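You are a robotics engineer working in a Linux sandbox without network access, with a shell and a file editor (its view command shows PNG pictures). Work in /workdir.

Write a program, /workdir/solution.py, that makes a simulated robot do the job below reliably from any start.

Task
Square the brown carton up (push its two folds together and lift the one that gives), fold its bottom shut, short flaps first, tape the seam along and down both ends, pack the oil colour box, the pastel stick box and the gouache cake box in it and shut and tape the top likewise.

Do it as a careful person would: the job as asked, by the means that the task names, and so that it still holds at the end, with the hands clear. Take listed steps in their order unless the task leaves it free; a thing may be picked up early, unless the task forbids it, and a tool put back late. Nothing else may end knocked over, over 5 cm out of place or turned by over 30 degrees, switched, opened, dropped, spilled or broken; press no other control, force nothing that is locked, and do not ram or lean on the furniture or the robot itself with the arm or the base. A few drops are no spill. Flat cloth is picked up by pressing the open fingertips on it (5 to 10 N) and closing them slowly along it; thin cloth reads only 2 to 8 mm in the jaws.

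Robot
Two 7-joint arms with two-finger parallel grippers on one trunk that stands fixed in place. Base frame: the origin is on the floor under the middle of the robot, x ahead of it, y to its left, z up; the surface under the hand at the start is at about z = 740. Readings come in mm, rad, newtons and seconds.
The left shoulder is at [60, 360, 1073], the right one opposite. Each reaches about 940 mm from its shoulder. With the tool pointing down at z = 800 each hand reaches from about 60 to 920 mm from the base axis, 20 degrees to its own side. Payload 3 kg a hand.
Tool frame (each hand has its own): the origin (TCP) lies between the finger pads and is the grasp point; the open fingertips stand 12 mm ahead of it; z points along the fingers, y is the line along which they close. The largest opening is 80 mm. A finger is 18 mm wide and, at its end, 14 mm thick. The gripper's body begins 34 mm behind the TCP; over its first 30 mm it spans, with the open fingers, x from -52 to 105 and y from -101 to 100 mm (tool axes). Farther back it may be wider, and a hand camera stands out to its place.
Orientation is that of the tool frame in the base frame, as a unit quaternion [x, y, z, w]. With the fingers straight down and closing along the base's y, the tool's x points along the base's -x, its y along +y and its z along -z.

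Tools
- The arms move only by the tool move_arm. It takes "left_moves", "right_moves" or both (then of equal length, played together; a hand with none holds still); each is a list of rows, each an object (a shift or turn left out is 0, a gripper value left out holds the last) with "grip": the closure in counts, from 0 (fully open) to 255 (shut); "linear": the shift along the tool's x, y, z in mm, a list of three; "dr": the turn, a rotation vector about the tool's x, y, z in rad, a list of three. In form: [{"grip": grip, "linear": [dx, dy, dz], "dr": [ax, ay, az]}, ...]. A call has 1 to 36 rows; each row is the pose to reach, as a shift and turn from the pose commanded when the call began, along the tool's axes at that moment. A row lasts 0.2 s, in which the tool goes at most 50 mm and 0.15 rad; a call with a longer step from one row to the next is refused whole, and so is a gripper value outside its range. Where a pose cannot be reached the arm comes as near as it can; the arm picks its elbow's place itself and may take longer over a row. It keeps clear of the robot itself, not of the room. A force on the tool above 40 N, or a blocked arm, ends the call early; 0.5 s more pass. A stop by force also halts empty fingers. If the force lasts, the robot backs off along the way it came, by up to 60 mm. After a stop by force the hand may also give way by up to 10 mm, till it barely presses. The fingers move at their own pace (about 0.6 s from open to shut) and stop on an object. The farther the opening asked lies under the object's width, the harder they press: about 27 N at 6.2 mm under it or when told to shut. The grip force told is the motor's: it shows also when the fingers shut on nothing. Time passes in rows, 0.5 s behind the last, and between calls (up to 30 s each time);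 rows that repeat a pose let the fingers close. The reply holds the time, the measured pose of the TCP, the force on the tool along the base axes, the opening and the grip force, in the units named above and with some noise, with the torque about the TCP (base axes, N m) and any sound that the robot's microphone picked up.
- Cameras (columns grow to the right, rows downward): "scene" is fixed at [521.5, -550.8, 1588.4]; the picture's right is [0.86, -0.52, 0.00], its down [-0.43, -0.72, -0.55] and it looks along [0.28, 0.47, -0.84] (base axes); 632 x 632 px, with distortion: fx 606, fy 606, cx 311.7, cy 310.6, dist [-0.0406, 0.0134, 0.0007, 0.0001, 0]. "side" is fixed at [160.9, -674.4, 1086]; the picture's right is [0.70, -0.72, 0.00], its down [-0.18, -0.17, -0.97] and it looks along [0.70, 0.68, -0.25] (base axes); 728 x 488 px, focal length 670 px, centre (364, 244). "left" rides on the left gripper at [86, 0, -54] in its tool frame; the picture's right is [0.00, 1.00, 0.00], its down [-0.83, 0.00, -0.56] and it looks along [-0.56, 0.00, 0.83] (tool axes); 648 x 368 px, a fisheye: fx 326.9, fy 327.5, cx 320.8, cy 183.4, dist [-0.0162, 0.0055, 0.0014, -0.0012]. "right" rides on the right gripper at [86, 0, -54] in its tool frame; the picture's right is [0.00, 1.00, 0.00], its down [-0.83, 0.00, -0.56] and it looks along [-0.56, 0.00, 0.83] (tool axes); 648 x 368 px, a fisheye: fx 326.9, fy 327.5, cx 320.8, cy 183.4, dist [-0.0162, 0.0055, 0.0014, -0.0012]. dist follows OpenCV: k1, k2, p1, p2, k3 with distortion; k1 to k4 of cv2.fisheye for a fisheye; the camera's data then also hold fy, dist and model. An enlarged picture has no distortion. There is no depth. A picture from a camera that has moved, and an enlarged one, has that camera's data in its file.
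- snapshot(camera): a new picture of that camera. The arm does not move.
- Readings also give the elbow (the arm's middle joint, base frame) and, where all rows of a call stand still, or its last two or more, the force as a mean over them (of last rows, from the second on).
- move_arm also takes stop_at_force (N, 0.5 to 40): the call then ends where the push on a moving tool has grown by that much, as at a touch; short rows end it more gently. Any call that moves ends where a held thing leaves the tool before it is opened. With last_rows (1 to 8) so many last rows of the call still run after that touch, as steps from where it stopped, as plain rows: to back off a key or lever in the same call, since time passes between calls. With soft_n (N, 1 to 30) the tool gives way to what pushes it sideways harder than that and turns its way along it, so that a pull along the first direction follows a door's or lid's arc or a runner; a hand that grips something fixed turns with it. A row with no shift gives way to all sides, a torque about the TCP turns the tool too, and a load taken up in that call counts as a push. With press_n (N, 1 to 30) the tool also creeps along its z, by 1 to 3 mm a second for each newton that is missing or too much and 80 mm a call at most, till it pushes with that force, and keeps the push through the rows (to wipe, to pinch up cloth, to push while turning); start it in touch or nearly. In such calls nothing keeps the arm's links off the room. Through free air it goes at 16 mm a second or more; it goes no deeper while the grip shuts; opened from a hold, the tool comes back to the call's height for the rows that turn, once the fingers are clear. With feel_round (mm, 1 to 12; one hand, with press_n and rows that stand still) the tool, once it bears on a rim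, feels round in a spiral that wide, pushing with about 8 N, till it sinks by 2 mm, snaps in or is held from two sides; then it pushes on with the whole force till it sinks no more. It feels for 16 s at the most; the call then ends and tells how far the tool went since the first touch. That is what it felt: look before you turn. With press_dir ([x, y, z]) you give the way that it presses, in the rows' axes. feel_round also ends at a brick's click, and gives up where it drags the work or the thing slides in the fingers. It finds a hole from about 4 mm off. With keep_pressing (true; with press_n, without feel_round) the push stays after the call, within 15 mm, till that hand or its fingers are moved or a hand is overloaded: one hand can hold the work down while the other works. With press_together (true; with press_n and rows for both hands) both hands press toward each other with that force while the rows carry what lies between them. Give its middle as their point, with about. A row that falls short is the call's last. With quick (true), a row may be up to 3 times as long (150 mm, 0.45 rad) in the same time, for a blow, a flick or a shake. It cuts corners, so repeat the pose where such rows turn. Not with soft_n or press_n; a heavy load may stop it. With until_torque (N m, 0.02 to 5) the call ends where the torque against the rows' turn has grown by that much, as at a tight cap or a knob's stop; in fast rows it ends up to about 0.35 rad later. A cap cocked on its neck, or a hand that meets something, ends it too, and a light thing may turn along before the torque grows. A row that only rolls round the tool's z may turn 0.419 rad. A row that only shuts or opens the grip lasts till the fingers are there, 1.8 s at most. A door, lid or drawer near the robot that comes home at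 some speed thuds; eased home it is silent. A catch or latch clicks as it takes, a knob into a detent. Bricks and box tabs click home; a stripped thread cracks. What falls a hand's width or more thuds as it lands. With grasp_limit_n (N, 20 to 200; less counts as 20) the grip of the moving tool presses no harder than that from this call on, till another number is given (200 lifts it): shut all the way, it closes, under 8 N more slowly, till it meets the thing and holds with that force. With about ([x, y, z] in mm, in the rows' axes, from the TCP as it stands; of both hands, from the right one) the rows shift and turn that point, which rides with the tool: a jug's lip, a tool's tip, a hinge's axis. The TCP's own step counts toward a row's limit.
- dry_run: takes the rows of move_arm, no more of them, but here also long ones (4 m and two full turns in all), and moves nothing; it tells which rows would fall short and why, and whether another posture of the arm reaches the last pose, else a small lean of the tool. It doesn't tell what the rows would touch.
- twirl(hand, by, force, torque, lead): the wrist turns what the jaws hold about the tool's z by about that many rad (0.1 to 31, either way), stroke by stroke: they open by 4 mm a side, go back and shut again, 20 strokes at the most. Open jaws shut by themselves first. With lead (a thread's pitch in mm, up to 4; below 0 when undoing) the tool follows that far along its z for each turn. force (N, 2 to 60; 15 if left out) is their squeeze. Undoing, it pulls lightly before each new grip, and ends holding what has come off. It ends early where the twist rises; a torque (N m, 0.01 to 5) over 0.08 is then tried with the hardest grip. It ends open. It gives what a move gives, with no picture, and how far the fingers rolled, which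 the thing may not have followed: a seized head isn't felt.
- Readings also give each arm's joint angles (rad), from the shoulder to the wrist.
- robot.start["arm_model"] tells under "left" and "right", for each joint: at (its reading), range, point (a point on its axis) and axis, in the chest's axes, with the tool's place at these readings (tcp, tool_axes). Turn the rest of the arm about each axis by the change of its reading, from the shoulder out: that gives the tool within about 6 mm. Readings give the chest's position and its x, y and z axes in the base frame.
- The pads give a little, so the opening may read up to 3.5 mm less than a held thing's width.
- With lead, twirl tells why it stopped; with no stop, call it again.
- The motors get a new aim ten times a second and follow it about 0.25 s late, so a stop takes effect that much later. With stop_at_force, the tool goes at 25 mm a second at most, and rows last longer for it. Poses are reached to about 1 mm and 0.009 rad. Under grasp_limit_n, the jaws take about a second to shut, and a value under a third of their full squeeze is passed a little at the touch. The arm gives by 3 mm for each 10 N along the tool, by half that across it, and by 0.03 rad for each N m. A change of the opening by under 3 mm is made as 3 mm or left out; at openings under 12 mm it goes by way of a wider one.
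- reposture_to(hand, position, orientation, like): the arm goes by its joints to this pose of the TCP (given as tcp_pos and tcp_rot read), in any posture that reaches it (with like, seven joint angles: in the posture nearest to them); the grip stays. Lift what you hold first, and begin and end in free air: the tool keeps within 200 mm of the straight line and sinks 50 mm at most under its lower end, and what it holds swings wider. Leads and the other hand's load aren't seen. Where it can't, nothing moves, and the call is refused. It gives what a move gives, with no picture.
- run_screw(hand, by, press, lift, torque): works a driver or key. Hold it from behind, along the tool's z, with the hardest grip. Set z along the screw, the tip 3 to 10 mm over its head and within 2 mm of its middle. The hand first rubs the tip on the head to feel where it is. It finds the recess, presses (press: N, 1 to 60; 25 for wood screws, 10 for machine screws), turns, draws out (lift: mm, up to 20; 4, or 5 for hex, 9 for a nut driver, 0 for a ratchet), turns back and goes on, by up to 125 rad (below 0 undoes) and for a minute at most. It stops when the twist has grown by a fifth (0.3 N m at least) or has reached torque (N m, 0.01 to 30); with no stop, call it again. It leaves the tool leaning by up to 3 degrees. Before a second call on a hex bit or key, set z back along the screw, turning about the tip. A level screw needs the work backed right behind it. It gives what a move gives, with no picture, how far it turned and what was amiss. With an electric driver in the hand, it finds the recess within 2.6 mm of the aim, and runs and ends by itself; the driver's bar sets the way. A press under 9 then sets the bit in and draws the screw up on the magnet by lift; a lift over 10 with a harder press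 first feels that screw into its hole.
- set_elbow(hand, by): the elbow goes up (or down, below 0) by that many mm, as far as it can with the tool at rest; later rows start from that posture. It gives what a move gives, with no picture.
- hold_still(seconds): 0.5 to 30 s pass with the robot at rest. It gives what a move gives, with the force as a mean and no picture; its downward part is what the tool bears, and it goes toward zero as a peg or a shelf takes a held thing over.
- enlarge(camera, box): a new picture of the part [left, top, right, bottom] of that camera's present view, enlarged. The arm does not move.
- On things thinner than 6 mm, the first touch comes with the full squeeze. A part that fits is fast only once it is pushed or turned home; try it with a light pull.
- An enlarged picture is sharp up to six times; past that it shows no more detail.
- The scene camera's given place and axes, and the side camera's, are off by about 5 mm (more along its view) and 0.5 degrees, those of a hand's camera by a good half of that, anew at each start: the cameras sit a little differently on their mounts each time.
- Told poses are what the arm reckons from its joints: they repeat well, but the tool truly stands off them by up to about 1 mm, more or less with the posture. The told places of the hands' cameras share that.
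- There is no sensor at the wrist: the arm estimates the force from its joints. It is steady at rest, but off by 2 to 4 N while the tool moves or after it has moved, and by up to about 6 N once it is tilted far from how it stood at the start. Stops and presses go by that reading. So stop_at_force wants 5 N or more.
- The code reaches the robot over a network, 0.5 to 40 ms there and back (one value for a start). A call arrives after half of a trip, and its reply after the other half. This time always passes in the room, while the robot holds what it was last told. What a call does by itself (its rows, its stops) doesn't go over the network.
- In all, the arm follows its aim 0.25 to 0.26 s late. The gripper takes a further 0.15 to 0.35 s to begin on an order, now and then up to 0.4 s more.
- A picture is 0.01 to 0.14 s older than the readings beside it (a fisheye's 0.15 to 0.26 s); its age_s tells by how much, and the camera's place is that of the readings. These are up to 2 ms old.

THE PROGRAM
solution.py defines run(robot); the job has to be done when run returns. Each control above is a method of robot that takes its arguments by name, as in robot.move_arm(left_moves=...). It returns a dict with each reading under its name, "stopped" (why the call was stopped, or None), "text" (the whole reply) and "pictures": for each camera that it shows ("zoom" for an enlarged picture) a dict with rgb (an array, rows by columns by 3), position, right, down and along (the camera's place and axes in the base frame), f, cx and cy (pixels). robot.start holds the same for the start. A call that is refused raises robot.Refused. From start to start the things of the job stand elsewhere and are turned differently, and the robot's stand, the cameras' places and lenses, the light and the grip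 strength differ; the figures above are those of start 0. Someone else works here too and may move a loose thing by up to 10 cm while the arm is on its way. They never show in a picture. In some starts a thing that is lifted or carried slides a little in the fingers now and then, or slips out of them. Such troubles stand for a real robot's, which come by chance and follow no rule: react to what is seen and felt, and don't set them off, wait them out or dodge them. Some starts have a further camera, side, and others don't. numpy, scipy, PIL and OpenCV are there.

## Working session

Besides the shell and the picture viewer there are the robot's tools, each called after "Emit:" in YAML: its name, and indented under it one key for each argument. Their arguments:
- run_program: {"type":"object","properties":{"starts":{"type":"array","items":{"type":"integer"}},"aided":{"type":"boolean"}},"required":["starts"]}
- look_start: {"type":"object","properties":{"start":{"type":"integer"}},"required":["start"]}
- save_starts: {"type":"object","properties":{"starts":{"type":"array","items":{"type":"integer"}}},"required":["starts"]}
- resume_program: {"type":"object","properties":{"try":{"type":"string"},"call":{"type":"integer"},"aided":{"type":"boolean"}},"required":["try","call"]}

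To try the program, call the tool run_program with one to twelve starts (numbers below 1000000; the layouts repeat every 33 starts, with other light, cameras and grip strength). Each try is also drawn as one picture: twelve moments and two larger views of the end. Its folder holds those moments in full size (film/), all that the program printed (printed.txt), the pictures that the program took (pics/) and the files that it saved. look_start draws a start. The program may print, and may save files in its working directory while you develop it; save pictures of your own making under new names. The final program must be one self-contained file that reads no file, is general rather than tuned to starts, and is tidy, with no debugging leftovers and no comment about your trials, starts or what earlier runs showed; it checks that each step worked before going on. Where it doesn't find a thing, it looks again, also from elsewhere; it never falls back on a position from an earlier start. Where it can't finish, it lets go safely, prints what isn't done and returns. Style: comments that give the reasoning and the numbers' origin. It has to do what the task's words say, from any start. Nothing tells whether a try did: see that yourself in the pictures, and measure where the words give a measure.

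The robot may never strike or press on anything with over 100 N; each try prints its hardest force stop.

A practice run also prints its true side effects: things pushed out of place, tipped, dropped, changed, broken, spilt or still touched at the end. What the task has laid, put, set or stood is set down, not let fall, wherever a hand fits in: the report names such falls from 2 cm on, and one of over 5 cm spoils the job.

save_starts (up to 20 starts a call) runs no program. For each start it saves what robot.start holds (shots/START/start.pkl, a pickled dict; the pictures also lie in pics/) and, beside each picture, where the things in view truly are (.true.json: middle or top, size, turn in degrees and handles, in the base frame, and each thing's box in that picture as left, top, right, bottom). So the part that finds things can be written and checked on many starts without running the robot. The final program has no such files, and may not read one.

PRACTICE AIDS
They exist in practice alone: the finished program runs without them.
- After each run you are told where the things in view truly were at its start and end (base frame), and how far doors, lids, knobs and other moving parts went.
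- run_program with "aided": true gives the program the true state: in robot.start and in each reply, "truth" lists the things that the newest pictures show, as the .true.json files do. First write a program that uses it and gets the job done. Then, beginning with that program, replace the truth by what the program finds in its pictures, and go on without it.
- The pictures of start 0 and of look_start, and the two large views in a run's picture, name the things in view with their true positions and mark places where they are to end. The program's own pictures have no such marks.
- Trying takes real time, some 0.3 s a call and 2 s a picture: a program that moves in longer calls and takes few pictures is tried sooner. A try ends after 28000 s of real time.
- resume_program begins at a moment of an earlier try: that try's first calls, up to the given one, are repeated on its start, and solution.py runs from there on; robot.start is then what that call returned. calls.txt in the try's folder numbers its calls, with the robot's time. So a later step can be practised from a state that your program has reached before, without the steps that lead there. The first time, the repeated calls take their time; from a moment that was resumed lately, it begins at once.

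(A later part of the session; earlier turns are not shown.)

```bash
cd /workdir; mkdir -p dev tmp; cat > dev/summ.py <<'E'
import json,pickle,glob,sys
for s in range(33):
    T={}
    for f in glob.glob(f'shots/{s}/pics/*.true.json'):
        for t in json.load(open(f))['things']: T[t['name']]=t
    d=pickle.load(open(f'shots/{s}/start.pkl','rb'))
    print(s, list(d['pictures']), d['left_tcp_pos'], d['right_tcp_pos'], 'scene',d['pictures']['scene']['position'])
    for n,t in T.items():
        if 'flap' in n and 'front bottom' not in n: continue
        if 'wall' in n and 'back' not in n: continue
        print('    ',n,t.get('centre',t.get('top')),t.get('size'),t.get('yaw'),t.get('pivot'),t.get('now'))
E
python3 dev/summ.py
```

```text
0 ['scene', 'right', 'left', 'side'] [569.7, 208.6, 978.4] [539.2, -200.5, 1077.0] scene [ 521.5 -550.8 1588.4]
     brown carton [725.0, -85.0, 742.0] [220.0, 96.0, 4.0] -90.0 None None
     oil colour box [642.0, 235.0, 755.0] [125.0, 52.0, 30.0] -177.0 None None
     brown carton inside [683.0, -85.0, 818.0] [208.0, 138.0] -90.0 None None
     pastel stick box [711.0, 65.0, 753.0] [95.0, 50.0, 26.0] 12.0 None None
     gouache cake box [904.0, 115.0, 751.0] [110.0, 44.0, 22.0] 130.0 None None
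     brown carton front bottom flap [639.0, -85.0, 742.0] None None [677.0, -85.0, 742.0] 0.0
     brown carton back wall [725.0, -235.0, 751.0] None None [725.0, -345.0, 749.0] 178.0
1 ['scene', 'right', 'left', 'side'] [653.4, 141.7, 1035.1] [544.9, -383.3, 1015.5] scene [ 541.2 -837.5 1417.9]
     brown carton [645.0, -214.0, 742.0] [220.0, 96.0, 4.0] -109.0 None None
     oil colour box [681.0, 11.0, 755.0] [125.0, 52.0, 30.0] 5.0 None None
     brown carton inside [606.0, -200.0, 818.0] [208.0, 138.0] -109.0 None None
     pastel stick box [616.0, 128.0, 753.0] [95.0, 50.0, 26.0] 62.0 None None
     gouache cake box [829.0, 64.0, 751.0] [110.0, 44.0, 22.0] -12.0 None None
     brown carton back wall [596.0, -356.0, 751.0] None None [560.0, -460.0, 749.0] 178.0
     red tape gun [654.0, -566.0, 769.0] [307.0, 125.0, 58.0] 10.0 None None
     brown carton front bottom flap [564.0, -186.0, 742.0] None None [600.0, -198.0, 742.0] 0.0
2 ['scene', 'right', 'left', 'side'] [560.9, 242.3, 1002.4] [499.9, -186.2, 1034.6] scene [ 208.8 -578.1 1405.6]
     brown carton [690.0, -93.0, 742.0] [220.0, 96.0, 4.0] -100.0 None None
     oil colour box [614.0, 274.0, 755.0] [125.0, 52.0, 30.0] 22.0 None None
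     brown carton inside [649.0, -86.0, 818.0] [208.0, 138.0] -100.0 None None
     pastel stick box [545.0, 151.0, 753.0] [95.0, 50.0, 26.0] 155.0 None None
     gouache cake box [718.0, 131.0, 751.0] [110.0, 44.0, 22.0] -65.0 None None
     brown carton front bottom flap [605.0, -78.0, 742.0] None None [643.0, -85.0, 742.0] 0.0
     brown carton back wall [665.0, -241.0, 751.0] None None [647.0, -349.0, 749.0] 178.0
3 ['scene', 'right', 'left', 'side'] [523.6, 208.3, 979.4] [618.6, -256.6, 1000.8] scene [ 308.9 -650.7 1423.1]
     brown carton [709.0, -65.0, 742.0] [220.0, 96.0, 4.0] -76.0 None None
     oil colour box [543.0, 157.0, 755.0] [125.0, 52.0, 30.0] -82.0 None None
     brown carton inside [668.0, -75.0, 818.0] [208.0, 138.0] -76.0 None None
     pastel stick box [639.0, 182.0, 753.0] [95.0, 50.0, 26.0] -90.0 None None
     gouache cake box [828.0, 144.0, 751.0] [110.0, 44.0, 22.0] -128.0 None None
     brown carton back wall [744.0, -211.0, 751.0] None None [770.0, -318.0, 749.0] 178.0
     red tape gun [654.0, -416.0, 769.0] [307.0, 125.0, 58.0] 10.0 None None
     brown carton front bottom flap [625.0, -85.0, 742.0] None None [662.0, -76.0, 742.0] 0.0
4 ['scene', 'right', 'left', 'side'] [417.1, 582.9, 979.0] [516.6, -363.4, 1047.5] scene [ 507.  -834.9 1478.9]
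     brown carton [748.0, -246.0, 742.0] [220.0, 96.0, 4.0] -88.0 None None
     oil colour box [674.0, 104.0, 755.0] [125.0, 52.0, 30.0] -21.0 None None
     brown carton inside [706.0, -248.0, 818.0] [208.0, 138.0] -88.0 None None
     pastel stick box [668.0, -43.0, 753.0] [95.0, 50.0, 26.0] 79.0 None None
     gouache cake box [866.0, 40.0, 751.0] [110.0, 44.0, 22.0] -47.0 None None
     brown carton front bottom flap [662.0, -250.0, 742.0] None None [700.0, -248.0, 742.0] 0.0
     brown carton back wall [754.0, -396.0, 751.0] None None [758.0, -506.0, 749.0] 178.0
     red tape gun [704.0, -616.0, 769.0] [307.0, 125.0, 58.0] 10.0 None None
5 ['scene', 'right', 'left', 'side'] [522.3, 206.3, 1025.4] [592.4, -248.1, 983.3] scene [ 656.4  589.4 1437.7]
     brown carton [650.0, -128.0, 742.0] [220.0, 96.0, 4.0] -78.0 None None
     oil colour box [539.0, 123.0, 755.0] [125.0, 52.0, 30.0] 127.0 None None
     brown carton inside [608.0, -136.0, 818.0] [208.0, 138.0] -78.0 None None
     pastel stick box [676.0, 222.0, 753.0] [95.0, 50.0, 26.0] -74.0 None None
     gouache cake box [747.0, 88.0, 751.0] [110.0, 44.0, 22.0] -171.0 None None
     brown carton back wall [680.0, -275.0, 751.0] None None [702.0, -382.0, 749.0] 178.0
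     brown carton front bottom flap [565.0, -145.0, 742.0] None None [603.0, -137.0, 742.0] 0.0
     red tape gun [654.0, -466.0, 769.0] [307.0, 125.0, 58.0] 10.0 None None
6 ['scene', 'right', 'left', 'side'] [480.9, 61.8, 1013.1] [512.0, -334.5, 981.7] scene [ 556.7 -428.1 1728.9]
     oil colour box [607.0, -19.0, 755.0] [125.0, 52.0, 30.0] 79.0 None None
     brown carton inside [715.0, -243.0, 818.0] [208.0, 138.0] -109.0 None None
     pastel stick box [733.0, -44.0, 753.0] [95.0, 50.0, 26.0] -80.0 None None
     gouache cake box [719.0, 120.0, 751.0] [110.0, 44.0, 22.0] 103.0 None None
     brown carton front bottom flap [673.0, -229.0, 742.0] None None [709.0, -241.0, 742.0] 0.0
     brown carton back wall [706.0, -399.0, 751.0] None None [671.0, -503.0, 749.0] 178.0
     red tape gun [754.0, -616.0, 769.0] [307.0, 125.0, 58.0] 10.0 None None
7 ['scene', 'right', 'left', 'side'] [649.1, 111.2, 1061.3] [598.7, -316.5, 1041.9] scene [ -112.7 -1421.4  1683.7]
     brown carton [652.0, -186.0, 742.0] [220.0, 96.0, 4.0] -86.0 None None
     oil colour box [529.0, 72.0, 755.0] [125.0, 52.0, 30.0] 93.0 None None
     brown carton inside [610.0, -189.0, 818.0] [208.0, 138.0] -86.0 None None
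     pastel stick box [651.0, -5.0, 753.0] [95.0, 50.0, 26.0] 14.0 None None
     gouache cake box [826.0, -15.0, 751.0] [110.0, 44.0, 22.0] -111.0 None None
     brown carton back wall [662.0, -336.0, 751.0] None None [669.0, -446.0, 749.0] 178.0
     brown carton front bottom flap [566.0, -192.0, 742.0] None None [604.0, -189.0, 742.0] 0.0
8 ['scene', 'right', 'left', 'side'] [647.6, 231.9, 1073.2] [564.6, -275.2, 1005.9] scene [1263.9  646.  1712.9]
     brown carton [712.0, -82.0, 742.0] [220.0, 96.0, 4.0] -97.0 None None
     oil colour box [571.0, 147.0, 755.0] [125.0, 52.0, 30.0] -160.0 None None
     brown carton inside [670.0, -77.0, 818.0] [208.0, 138.0] -97.0 None None
     pastel stick box [812.0, 109.0, 753.0] [95.0, 50.0, 26.0] -66.0 None None
     gouache cake box [739.0, 258.0, 751.0] [110.0, 44.0, 22.0] 153.0 None None
     brown carton back wall [693.0, -231.0, 751.0] None None [678.0, -340.0, 749.0] 178.0
     red tape gun [704.0, -416.0, 769.0] [307.0, 125.0, 58.0] 10.0 None None
     brown carton front bottom flap [627.0, -71.0, 742.0] None None [664.0, -76.0, 742.0] 0.0
9 ['scene', 'right', 'left', 'side'] [652.4, 239.7, 1071.4] [560.4, -269.6, 1068.0] scene [  -99.4 -1076.2  1987. ]
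     brown carton [647.0, -77.0, 742.0] [220.0, 96.0, 4.0] -79.0 None None
     oil colour box [620.0, 182.0, 755.0] [125.0, 52.0, 30.0] -82.0 None None
     brown carton inside [606.0, -85.0, 818.0] [208.0, 138.0] -79.0 None None
     pastel stick box [747.0, 116.0, 753.0] [95.0, 50.0, 26.0] 11.0 None None
     gouache cake box [897.0, 79.0, 751.0] [110.0, 44.0, 22.0] -66.0 None None
     brown carton back wall [677.0, -224.0, 751.0] None None [699.0, -331.0, 749.0] 178.0
     brown carton front bottom flap [563.0, -94.0, 742.0] None None [600.0, -86.0, 742.0] 0.0
10 ['scene', 'right', 'left', 'side'] [522.0, 153.1, 1050.0] [446.3, -328.2, 1059.1] scene [ 490.4 -607.6 1603.2]
     brown carton [667.0, -199.0, 742.0] [220.0, 96.0, 4.0] -103.0 None None
     oil colour box [585.0, 10.0, 755.0] [125.0, 52.0, 30.0] -92.0 None None
     brown carton inside [626.0, -190.0, 818.0] [208.0, 138.0] -103.0 None None
     pastel stick box [694.0, 9.0, 753.0] [95.0, 50.0, 26.0] -138.0 None None
     gouache cake box [782.0, 136.0, 751.0] [110.0, 44.0, 22.0] -155.0 None None
     brown carton back wall [634.0, -345.0, 751.0] None None [609.0, -453.0, 749.0] 178.0
     brown carton front bottom flap [583.0, -180.0, 742.0] None None [620.0, -188.0, 742.0] 0.0
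11 ['scene', 'right', 'left', 'side'] [488.0, 226.8, 1012.0] [577.6, -255.0, 1009.3] scene [ -284.3 -1029.1  1868.8]
     brown carton [630.0, -76.0, 742.0] [220.0, 96.0, 4.0] -60.0 None None
     oil colour box [583.0, 145.0, 755.0] [125.0, 52.0, 30.0] 69.0 None None
     brown carton inside [594.0, -97.0, 818.0] [208.0, 138.0] -60.0 None None
     pastel stick box [693.0, 139.0, 753.0] [95.0, 50.0, 26.0] -93.0 None None
     gouache cake box [802.0, 117.0, 751.0] [110.0, 44.0, 22.0] 103.0 None None
     brown carton back wall [705.0, -206.0, 751.0] None None [760.0, -301.0, 749.0] 178.0
     brown carton front bottom flap [555.0, -119.0, 742.0] None None [589.0, -100.0, 742.0] 0.0
     red tape gun [704.0, -466.0, 769.0] [307.0, 125.0, 58.0] 10.0 None None
12 ['scene', 'right', 'left', 'side'] [543.9, 209.4, 1022.4] [460.8, -251.2, 1029.5] scene [ 370.  -786.2 1409.4]
     brown carton [648.0, -123.0, 742.0] [220.0, 96.0, 4.0] -100.0 None None
     oil colour box [524.0, 111.0, 755.0] [125.0, 52.0, 30.0] -86.0 None None
     brown carton inside [606.0, -116.0, 818.0] [208.0, 138.0] -100.0 None None
     pastel stick box [632.0, 191.0, 753.0] [95.0, 50.0, 26.0] 85.0 None None
     gouache cake box [754.0, 238.0, 751.0] [110.0, 44.0, 22.0] 39.0 None None
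     brown carton back wall [623.0, -271.0, 751.0] None None [605.0, -379.0, 749.0] 178.0
     brown carton front bottom flap [563.0, -108.0, 742.0] None None [600.0, -115.0, 742.0] 0.0
     red tape gun [654.0, -466.0, 769.0] [307.0, 125.0, 58.0] 10.0 None None
13 ['scene', 'right', 'left', 'side'] [636.6, 215.0, 1063.1] [439.7, -269.9, 1053.5] scene [ 446.1 -756.4 1480.4]
     brown carton [675.0, -185.0, 742.0] [220.0, 96.0, 4.0] -90.0 None None
     oil colour box [585.0, 78.0, 755.0] [125.0, 52.0, 30.0] -75.0 None None
     brown carton inside [633.0, -185.0, 818.0] [208.0, 138.0] -90.0 None None
     pastel stick box [746.0, 119.0, 753.0] [95.0, 50.0, 26.0] 114.0 None None
     gouache cake box [807.0, 5.0, 751.0] [110.0, 44.0, 22.0] -169.0 None None
     brown carton front bottom flap [589.0, -185.0, 742.0] None None [627.0, -185.0, 742.0] 0.0
     brown carton back wall [675.0, -335.0, 751.0] None None [675.0, -445.0, 749.0] 178.0
14 ['scene', 'right', 'left', 'side'] [553.1, 120.9, 1004.6] [458.4, -339.2, 1072.2] scene [ 607.6 -828.  1495.6]
     brown carton [712.0, -216.0, 742.0] [220.0, 96.0, 4.0] -86.0 None None
     oil colour box [726.0, 108.0, 755.0] [125.0, 52.0, 30.0] -153.0 None None
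     brown carton inside [670.0, -219.0, 818.0] [208.0, 138.0] -86.0 None None
     pastel stick box [736.0, -27.0, 753.0] [95.0, 50.0, 26.0] -96.0 None None
     gouache cake box [878.0, -162.0, 751.0] [110.0, 44.0, 22.0] 97.0 None None
     brown carton front bottom flap [626.0, -222.0, 742.0] None None [664.0, -220.0, 742.0] 0.0
     brown carton back wall [723.0, -366.0, 751.0] None None [731.0, -475.0, 749.0] 178.0
15 ['scene', 'right', 'left', 'side'] [479.8, 70.1, 981.8] [456.0, -280.0, 1050.4] scene [ 463.5 -823.4 1487.3]
     brown carton [625.0, -235.0, 742.0] [220.0, 96.0, 4.0] -90.0 None None
     oil colour box [531.0, 9.0, 755.0] [125.0, 52.0, 30.0] -130.0 None None
     brown carton inside [583.0, -235.0, 818.0] [208.0, 138.0] -90.0 None None
     pastel stick box [669.0, 82.0, 753.0] [95.0, 50.0, 26.0] -31.0 None None
     gouache cake box [752.0, 0.0, 751.0] [110.0, 44.0, 22.0] 1.0 None None
     brown carton front bottom flap [539.0, -235.0, 742.0] None None [577.0, -235.0, 742.0] 0.0
     brown carton back wall [625.0, -385.0, 751.0] None None [625.0, -495.0, 749.0] 178.0
16 ['scene', 'right', 'left', 'side'] [682.1, 121.9, 1025.8] [491.9, -337.4, 1003.1] scene [ 566.9 -813.1 1511.6]
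     brown carton [675.0, -235.0, 742.0] [220.0, 96.0, 4.0] -90.0 None None
     oil colour box [600.0, -10.0, 755.0] [125.0, 52.0, 30.0] -86.0 None None
     brown carton inside [633.0, -235.0, 818.0] [208.0, 138.0] -90.0 None None
     pastel stick box [683.0, 18.0, 753.0] [95.0, 50.0, 26.0] -107.0 None None
     gouache cake box [852.0, -90.0, 751.0] [110.0, 44.0, 22.0] 97.0 None None
     brown carton front bottom flap [589.0, -235.0, 742.0] None None [627.0, -235.0, 742.0] 0.0
     brown carton back wall [675.0, -385.0, 751.0] None None [675.0, -495.0, 749.0] 178.0
17 ['scene', 'right', 'left', 'side'] [584.0, 218.3, 972.4] [474.6, -270.9, 1022.6] scene [ 604.4 -739.9 1466.6]
     brown carton [727.0, -173.0, 742.0] [220.0, 96.0, 4.0] -89.0 None None
     oil colour box [649.0, 97.0, 755.0] [125.0, 52.0, 30.0] -76.0 None None
     brown carton inside [685.0, -174.0, 818.0] [208.0, 138.0] -89.0 None None
     pastel stick box [771.0, 123.0, 753.0] [95.0, 50.0, 26.0] -89.0 None None
     gouache cake box [867.0, 87.0, 751.0] [110.0, 44.0, 22.0] -114.0 None None
     brown carton front bottom flap [641.0, -174.0, 742.0] None None [679.0, -174.0, 742.0] 0.0
     brown carton back wall [730.0, -323.0, 751.0] None None [732.0, -433.0, 749.0] 178.0
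     red tape gun [704.0, -516.0, 769.0] [307.0, 125.0, 58.0] 10.0 None None
18 ['scene', 'right', 'left', 'side'] [407.5, 45.8, 1060.6] [496.6, -408.9, 991.5] scene [ 534.3  538.5 1462.5]
     brown carton [598.0, -238.0, 742.0] [220.0, 96.0, 4.0] -17.0 None None
     oil colour box [773.0, 143.0, 755.0] [125.0, 52.0, 30.0] -133.0 None None
     brown carton inside [585.0, -278.0, 818.0] [208.0, 138.0] -17.0 None None
     pastel stick box [550.0, 135.0, 753.0] [95.0, 50.0, 26.0] -157.0 None None
     gouache cake box [696.0, 22.0, 751.0] [110.0, 44.0, 22.0] 19.0 None None
     brown carton front bottom flap [572.0, -320.0, 742.0] None None [584.0, -284.0, 742.0] 0.0
     red tape gun [654.0, -516.0, 769.0] [307.0, 125.0, 58.0] 10.0 None None
     brown carton back wall [741.0, -283.0, 751.0] None None [846.0, -316.0, 749.0] 178.0
19 ['scene', 'right', 'left', 'side'] [563.0, 301.4, 1004.0] [550.0, -142.2, 1002.4] scene [  154.1 -1194.6  1857.1]
     brown carton [647.0, -56.0, 742.0] [220.0, 96.0, 4.0] -85.0 None None
     oil colour box [631.0, 221.0, 755.0] [125.0, 52.0, 30.0] 144.0 None None
     brown carton inside [605.0, -59.0, 818.0] [208.0, 138.0] -85.0 None None
     pastel stick box [826.0, 142.0, 753.0] [95.0, 50.0, 26.0] 179.0 None None
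     gouache cake box [799.0, 238.0, 751.0] [110.0, 44.0, 22.0] 25.0 None None
     brown carton front bottom flap [561.0, -63.0, 742.0] None None [599.0, -60.0, 742.0] 0.0
     brown carton back wall [659.0, -205.0, 751.0] None None [668.0, -315.0, 749.0] 178.0
20 ['scene', 'right', 'left', 'side'] [482.5, 53.7, 1027.4] [473.5, -333.2, 1039.5] scene [ 402.  -119.6 1699.4]
     brown carton [673.0, -258.0, 742.0] [220.0, 96.0, 4.0] -106.0 None None
     oil colour box [519.0, -57.0, 755.0] [125.0, 52.0, 30.0] -106.0 None None
     brown carton inside [632.0, -246.0, 818.0] [208.0, 138.0] -106.0 None None
     pastel stick box [618.0, -47.0, 753.0] [95.0, 50.0, 26.0] -79.0 None None
     gouache cake box [748.0, -6.0, 751.0] [110.0, 44.0, 22.0] 128.0 None None
     brown carton front bottom flap [590.0, -234.0, 742.0] None None [626.0, -245.0, 742.0] 0.0
     brown carton back wall [632.0, -402.0, 751.0] None None [603.0, -508.0, 749.0] 178.0
21 ['scene', 'right', 'left', 'side'] [682.2, 149.7, 1046.8] [490.5, -299.9, 1059.6] scene [ 538.8 -617.  1582.8]
     brown carton [697.0, -133.0, 742.0] [220.0, 96.0, 4.0] -82.0 None None
     oil colour box [562.0, 24.0, 755.0] [125.0, 52.0, 30.0] 85.0 None None
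     brown carton inside [655.0, -139.0, 818.0] [208.0, 138.0] -82.0 None None
     pastel stick box [816.0, 39.0, 753.0] [95.0, 50.0, 26.0] -85.0 None None
     gouache cake box [776.0, 147.0, 751.0] [110.0, 44.0, 22.0] -173.0 None None
     brown carton front bottom flap [612.0, -146.0, 742.0] None None [649.0, -140.0, 742.0] 0.0
     brown carton back wall [719.0, -282.0, 751.0] None None [734.0, -390.0, 749.0] 178.0
22 ['scene', 'right', 'left', 'side'] [599.5, 264.8, 1006.8] [475.6, -212.3, 1058.1] scene [ 650.4 -779.3 1337.4]
     brown carton [662.0, -113.0, 742.0] [220.0, 96.0, 4.0] -105.0 None None
     oil colour box [590.0, 132.0, 755.0] [125.0, 52.0, 30.0] -66.0 None None
     brown carton inside [621.0, -102.0, 818.0] [208.0, 138.0] -105.0 None None
     pastel stick box [707.0, 161.0, 753.0] [95.0, 50.0, 26.0] -57.0 None None
     gouache cake box [832.0, 183.0, 751.0] [110.0, 44.0, 22.0] -77.0 None None
     brown carton back wall [623.0, -258.0, 751.0] None None [596.0, -364.0, 749.0] 178.0
     brown carton front bottom flap [578.0, -91.0, 742.0] None None [615.0, -100.0, 742.0] 0.0
23 ['scene', 'right', 'left', 'side'] [508.4, 256.5, 1004.9] [575.3, -168.7, 1059.6] scene [ 411.1 -695.8 1417.7]
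     brown carton [675.0, -85.0, 742.0] [220.0, 96.0, 4.0] -90.0 None None
     oil colour box [626.0, 223.0, 755.0] [125.0, 52.0, 30.0] 42.0 None None
     brown carton inside [633.0, -85.0, 818.0] [208.0, 138.0] -90.0 None None
     pastel stick box [867.0, 157.0, 753.0] [95.0, 50.0, 26.0] 64.0 None None
     gouache cake box [730.0, 188.0, 751.0] [110.0, 44.0, 22.0] -84.0 None None
     brown carton front bottom flap [589.0, -85.0, 742.0] None None [627.0, -85.0, 742.0] 0.0
     brown carton back wall [675.0, -235.0, 751.0] None None [675.0, -345.0, 749.0] 178.0
24 ['scene', 'right', 'left', 'side'] [566.3, 139.3, 1007.9] [418.6, -330.1, 1022.2] scene [ 648.8 -694.4 1627.5]
     brown carton [725.0, -235.0, 742.0] [220.0, 96.0, 4.0] -90.0 None None
     oil colour box [628.0, 60.0, 755.0] [125.0, 52.0, 30.0] -39.0 None None
     brown carton inside [683.0, -235.0, 818.0] [208.0, 138.0] -90.0 None None
     pastel stick box [605.0, -68.0, 753.0] [95.0, 50.0, 26.0] -94.0 None None
     gouache cake box [826.0, 48.0, 751.0] [110.0, 44.0, 22.0] 85.0 None None
     brown carton front bottom flap [639.0, -235.0, 742.0] None None [677.0, -235.0, 742.0] 0.0
     brown carton back wall [725.0, -385.0, 751.0] None None [725.0, -495.0, 749.0] 178.0
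25 ['scene', 'right', 'left', 'side'] [557.7, 205.0, 1027.2] [537.9, -224.0, 1058.1] scene [ 566.7 -745.2 1341.5]
     brown carton [675.0, -57.0, 742.0] [220.0, 96.0, 4.0] -77.0 None None
     oil colour box [542.0, 97.0, 755.0] [125.0, 52.0, 30.0] -91.0 None None
     brown carton inside [634.0, -67.0, 818.0] [208.0, 138.0] -77.0 None None
     pastel stick box [812.0, 148.0, 753.0] [95.0, 50.0, 26.0] 37.0 None None
     gouache cake box [631.0, 243.0, 751.0] [110.0, 44.0, 22.0] 142.0 None None
     brown carton back wall [710.0, -203.0, 751.0] None None [736.0, -310.0, 749.0] 178.0
     brown carton front bottom flap [591.0, -77.0, 742.0] None None [629.0, -68.0, 742.0] 0.0
     red tape gun [704.0, -466.0, 769.0] [307.0, 125.0, 58.0] 10.0 None None
26 ['scene', 'right', 'left', 'side'] [531.8, 166.1, 995.4] [610.7, -309.2, 1019.9] scene [ 160.1 -700.7 1374.7]
     brown carton [690.0, -196.0, 742.0] [220.0, 96.0, 4.0] -55.0 None None
     oil colour box [640.0, 28.0, 755.0] [125.0, 52.0, 30.0] -66.0 None None
     brown carton inside [656.0, -220.0, 818.0] [208.0, 138.0] -55.0 None None
     pastel stick box [794.0, -26.0, 753.0] [95.0, 50.0, 26.0] 179.0 None None
     gouache cake box [848.0, 99.0, 751.0] [110.0, 44.0, 22.0] 65.0 None None
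     brown carton front bottom flap [619.0, -245.0, 742.0] None None [651.0, -224.0, 742.0] 0.0
     brown carton back wall [775.0, -320.0, 751.0] None None [838.0, -410.0, 749.0] 178.0
     red tape gun [754.0, -566.0, 769.0] [307.0, 125.0, 58.0] 10.0 None None
27 ['scene', 'right', 'left', 'side'] [623.2, 142.8, 985.1] [455.6, -345.1, 1016.2] scene [ 618.3 -789.7 1522.6]
     brown carton [587.0, -211.0, 742.0] [220.0, 96.0, 4.0] 3.0 None None
     oil colour box [614.0, -2.0, 755.0] [125.0, 52.0, 30.0] 74.0 None None
     brown carton inside [589.0, -253.0, 818.0] [208.0, 138.0] 3.0 None None
     pastel stick box [848.0, 84.0, 753.0] [95.0, 50.0, 26.0] -115.0 None None
     gouache cake box [591.0, 144.0, 751.0] [110.0, 44.0, 22.0] -14.0 None None
     brown carton front bottom flap [592.0, -297.0, 742.0] None None [590.0, -259.0, 742.0] 0.0
     red tape gun [654.0, -516.0, 769.0] [307.0, 125.0, 58.0] 10.0 None None
     brown carton back wall [737.0, -202.0, 751.0] None None [846.0, -196.0, 749.0] 178.0
28 ['scene', 'right', 'left', 'side'] [579.1, 147.3, 991.6] [485.9, -306.4, 1059.0] scene [ 530.8 -656.7 1599.2]
     brown carton [675.0, -185.0, 742.0] [220.0, 96.0, 4.0] -90.0 None None
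     oil colour box [568.0, 102.0, 755.0] [125.0, 52.0, 30.0] -33.0 None None
     brown carton inside [633.0, -185.0, 818.0] [208.0, 138.0] -90.0 None None
     pastel stick box [690.0, 30.0, 753.0] [95.0, 50.0, 26.0] -95.0 None None
     gouache cake box [835.0, 37.0, 751.0] [110.0, 44.0, 22.0] -111.0 None None
     brown carton front bottom flap [589.0, -185.0, 742.0] None None [627.0, -185.0, 742.0] 0.0
     brown carton back wall [675.0, -335.0, 751.0] None None [675.0, -445.0, 749.0] 178.0
29 ['scene', 'right', 'left', 'side'] [576.9, 143.1, 1044.6] [525.7, -300.8, 1033.3] scene [  378.3 -1052.7  1754.9]
     brown carton [588.0, -181.0, 742.0] [220.0, 96.0, 4.0] -100.0 None None
     oil colour box [763.0, 184.0, 755.0] [125.0, 52.0, 30.0] -101.0 None None
     brown carton inside [547.0, -174.0, 818.0] [208.0, 138.0] -100.0 None None
     pastel stick box [596.0, 31.0, 753.0] [95.0, 50.0, 26.0] -87.0 None None
     gouache cake box [740.0, -22.0, 751.0] [110.0, 44.0, 22.0] -99.0 None None
     brown carton back wall [563.0, -329.0, 751.0] None None [544.0, -437.0, 749.0] 178.0
     brown carton front bottom flap [503.0, -166.0, 742.0] None None [541.0, -173.0, 742.0] 0.0
30 ['scene', 'right', 'left', 'side'] [636.2, 188.3, 1013.4] [514.9, -385.1, 1069.5] scene [ 439.6 -731.  1480.2]
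     brown carton [750.0, -240.0, 742.0] [220.0, 96.0, 4.0] -105.0 None None
     oil colour box [671.0, -39.0, 755.0] [125.0, 52.0, 30.0] 165.0 None None
     brown carton inside [709.0, -229.0, 818.0] [208.0, 138.0] -105.0 None None
     pastel stick box [742.0, 87.0, 753.0] [95.0, 50.0, 26.0] 179.0 None None
     gouache cake box [861.0, -38.0, 751.0] [110.0, 44.0, 22.0] -52.0 None None
     brown carton back wall [711.0, -385.0, 751.0] None None [683.0, -491.0, 749.0] 178.0
     brown carton front bottom flap [666.0, -217.0, 742.0] None None [703.0, -227.0, 742.0] 0.0
31 ['scene', 'right', 'left', 'side'] [481.2, 61.4, 1033.0] [520.5, -377.9, 1014.1] scene [ 569.2 -821.5 1456.3]
     brown carton [646.0, -251.0, 742.0] [220.0, 96.0, 4.0] -33.0 None None
     oil colour box [582.0, 41.0, 755.0] [125.0, 52.0, 30.0] 171.0 None None
     brown carton inside [624.0, -286.0, 818.0] [208.0, 138.0] -33.0 None None
     pastel stick box [767.0, -44.0, 753.0] [95.0, 50.0, 26.0] -73.0 None None
     gouache cake box [787.0, 96.0, 751.0] [110.0, 44.0, 22.0] 31.0 None None
     brown carton front bottom flap [600.0, -323.0, 742.0] None None [620.0, -291.0, 742.0] 0.0
     brown carton back wall [772.0, -332.0, 751.0] None None [865.0, -392.0, 749.0] 178.0
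     red tape gun [704.0, -566.0, 769.0] [307.0, 125.0, 58.0] 10.0 None None
32 ['scene', 'right', 'left', 'side'] [552.8, 249.9, 1071.2] [649.4, -249.3, 1075.0] scene [ 270.7 -629.9 1441.9]
     brown carton [612.0, -112.0, 742.0] [220.0, 96.0, 4.0] -97.0 None None
     oil colour box [552.0, 205.0, 755.0] [125.0, 52.0, 30.0] -77.0 None None
     brown carton inside [570.0, -107.0, 818.0] [208.0, 138.0] -97.0 None None
     pastel stick box [641.0, 96.0, 753.0] [95.0, 50.0, 26.0] -90.0 None None
     gouache cake box [676.0, 244.0, 751.0] [110.0, 44.0, 22.0] -163.0 None None
     brown carton back wall [593.0, -261.0, 751.0] None None [579.0, -370.0, 749.0] 178.0
     red tape gun [654.0, -466.0, 769.0] [307.0, 125.0, 58.0] 10.0 None None
     brown carton front bottom flap [526.0, -101.0, 742.0] None None [564.0, -106.0, 742.0] 0.0
```

```bash
cd /workdir; python3 -c "
from PIL import Image
for k in range(3):
    W=Image.new('RGB',(4*474,3*474))
    for i in range(12):
        s=k*12+i
        if s>32: break
        W.paste(Image.open(f'shots/{s}/pics/000_scene.png').resize((474,474)),((i%4)*474,(i//4)*474))
    W.save(f'tmp/m{k}.png')
"
```

```text
(no output)
```

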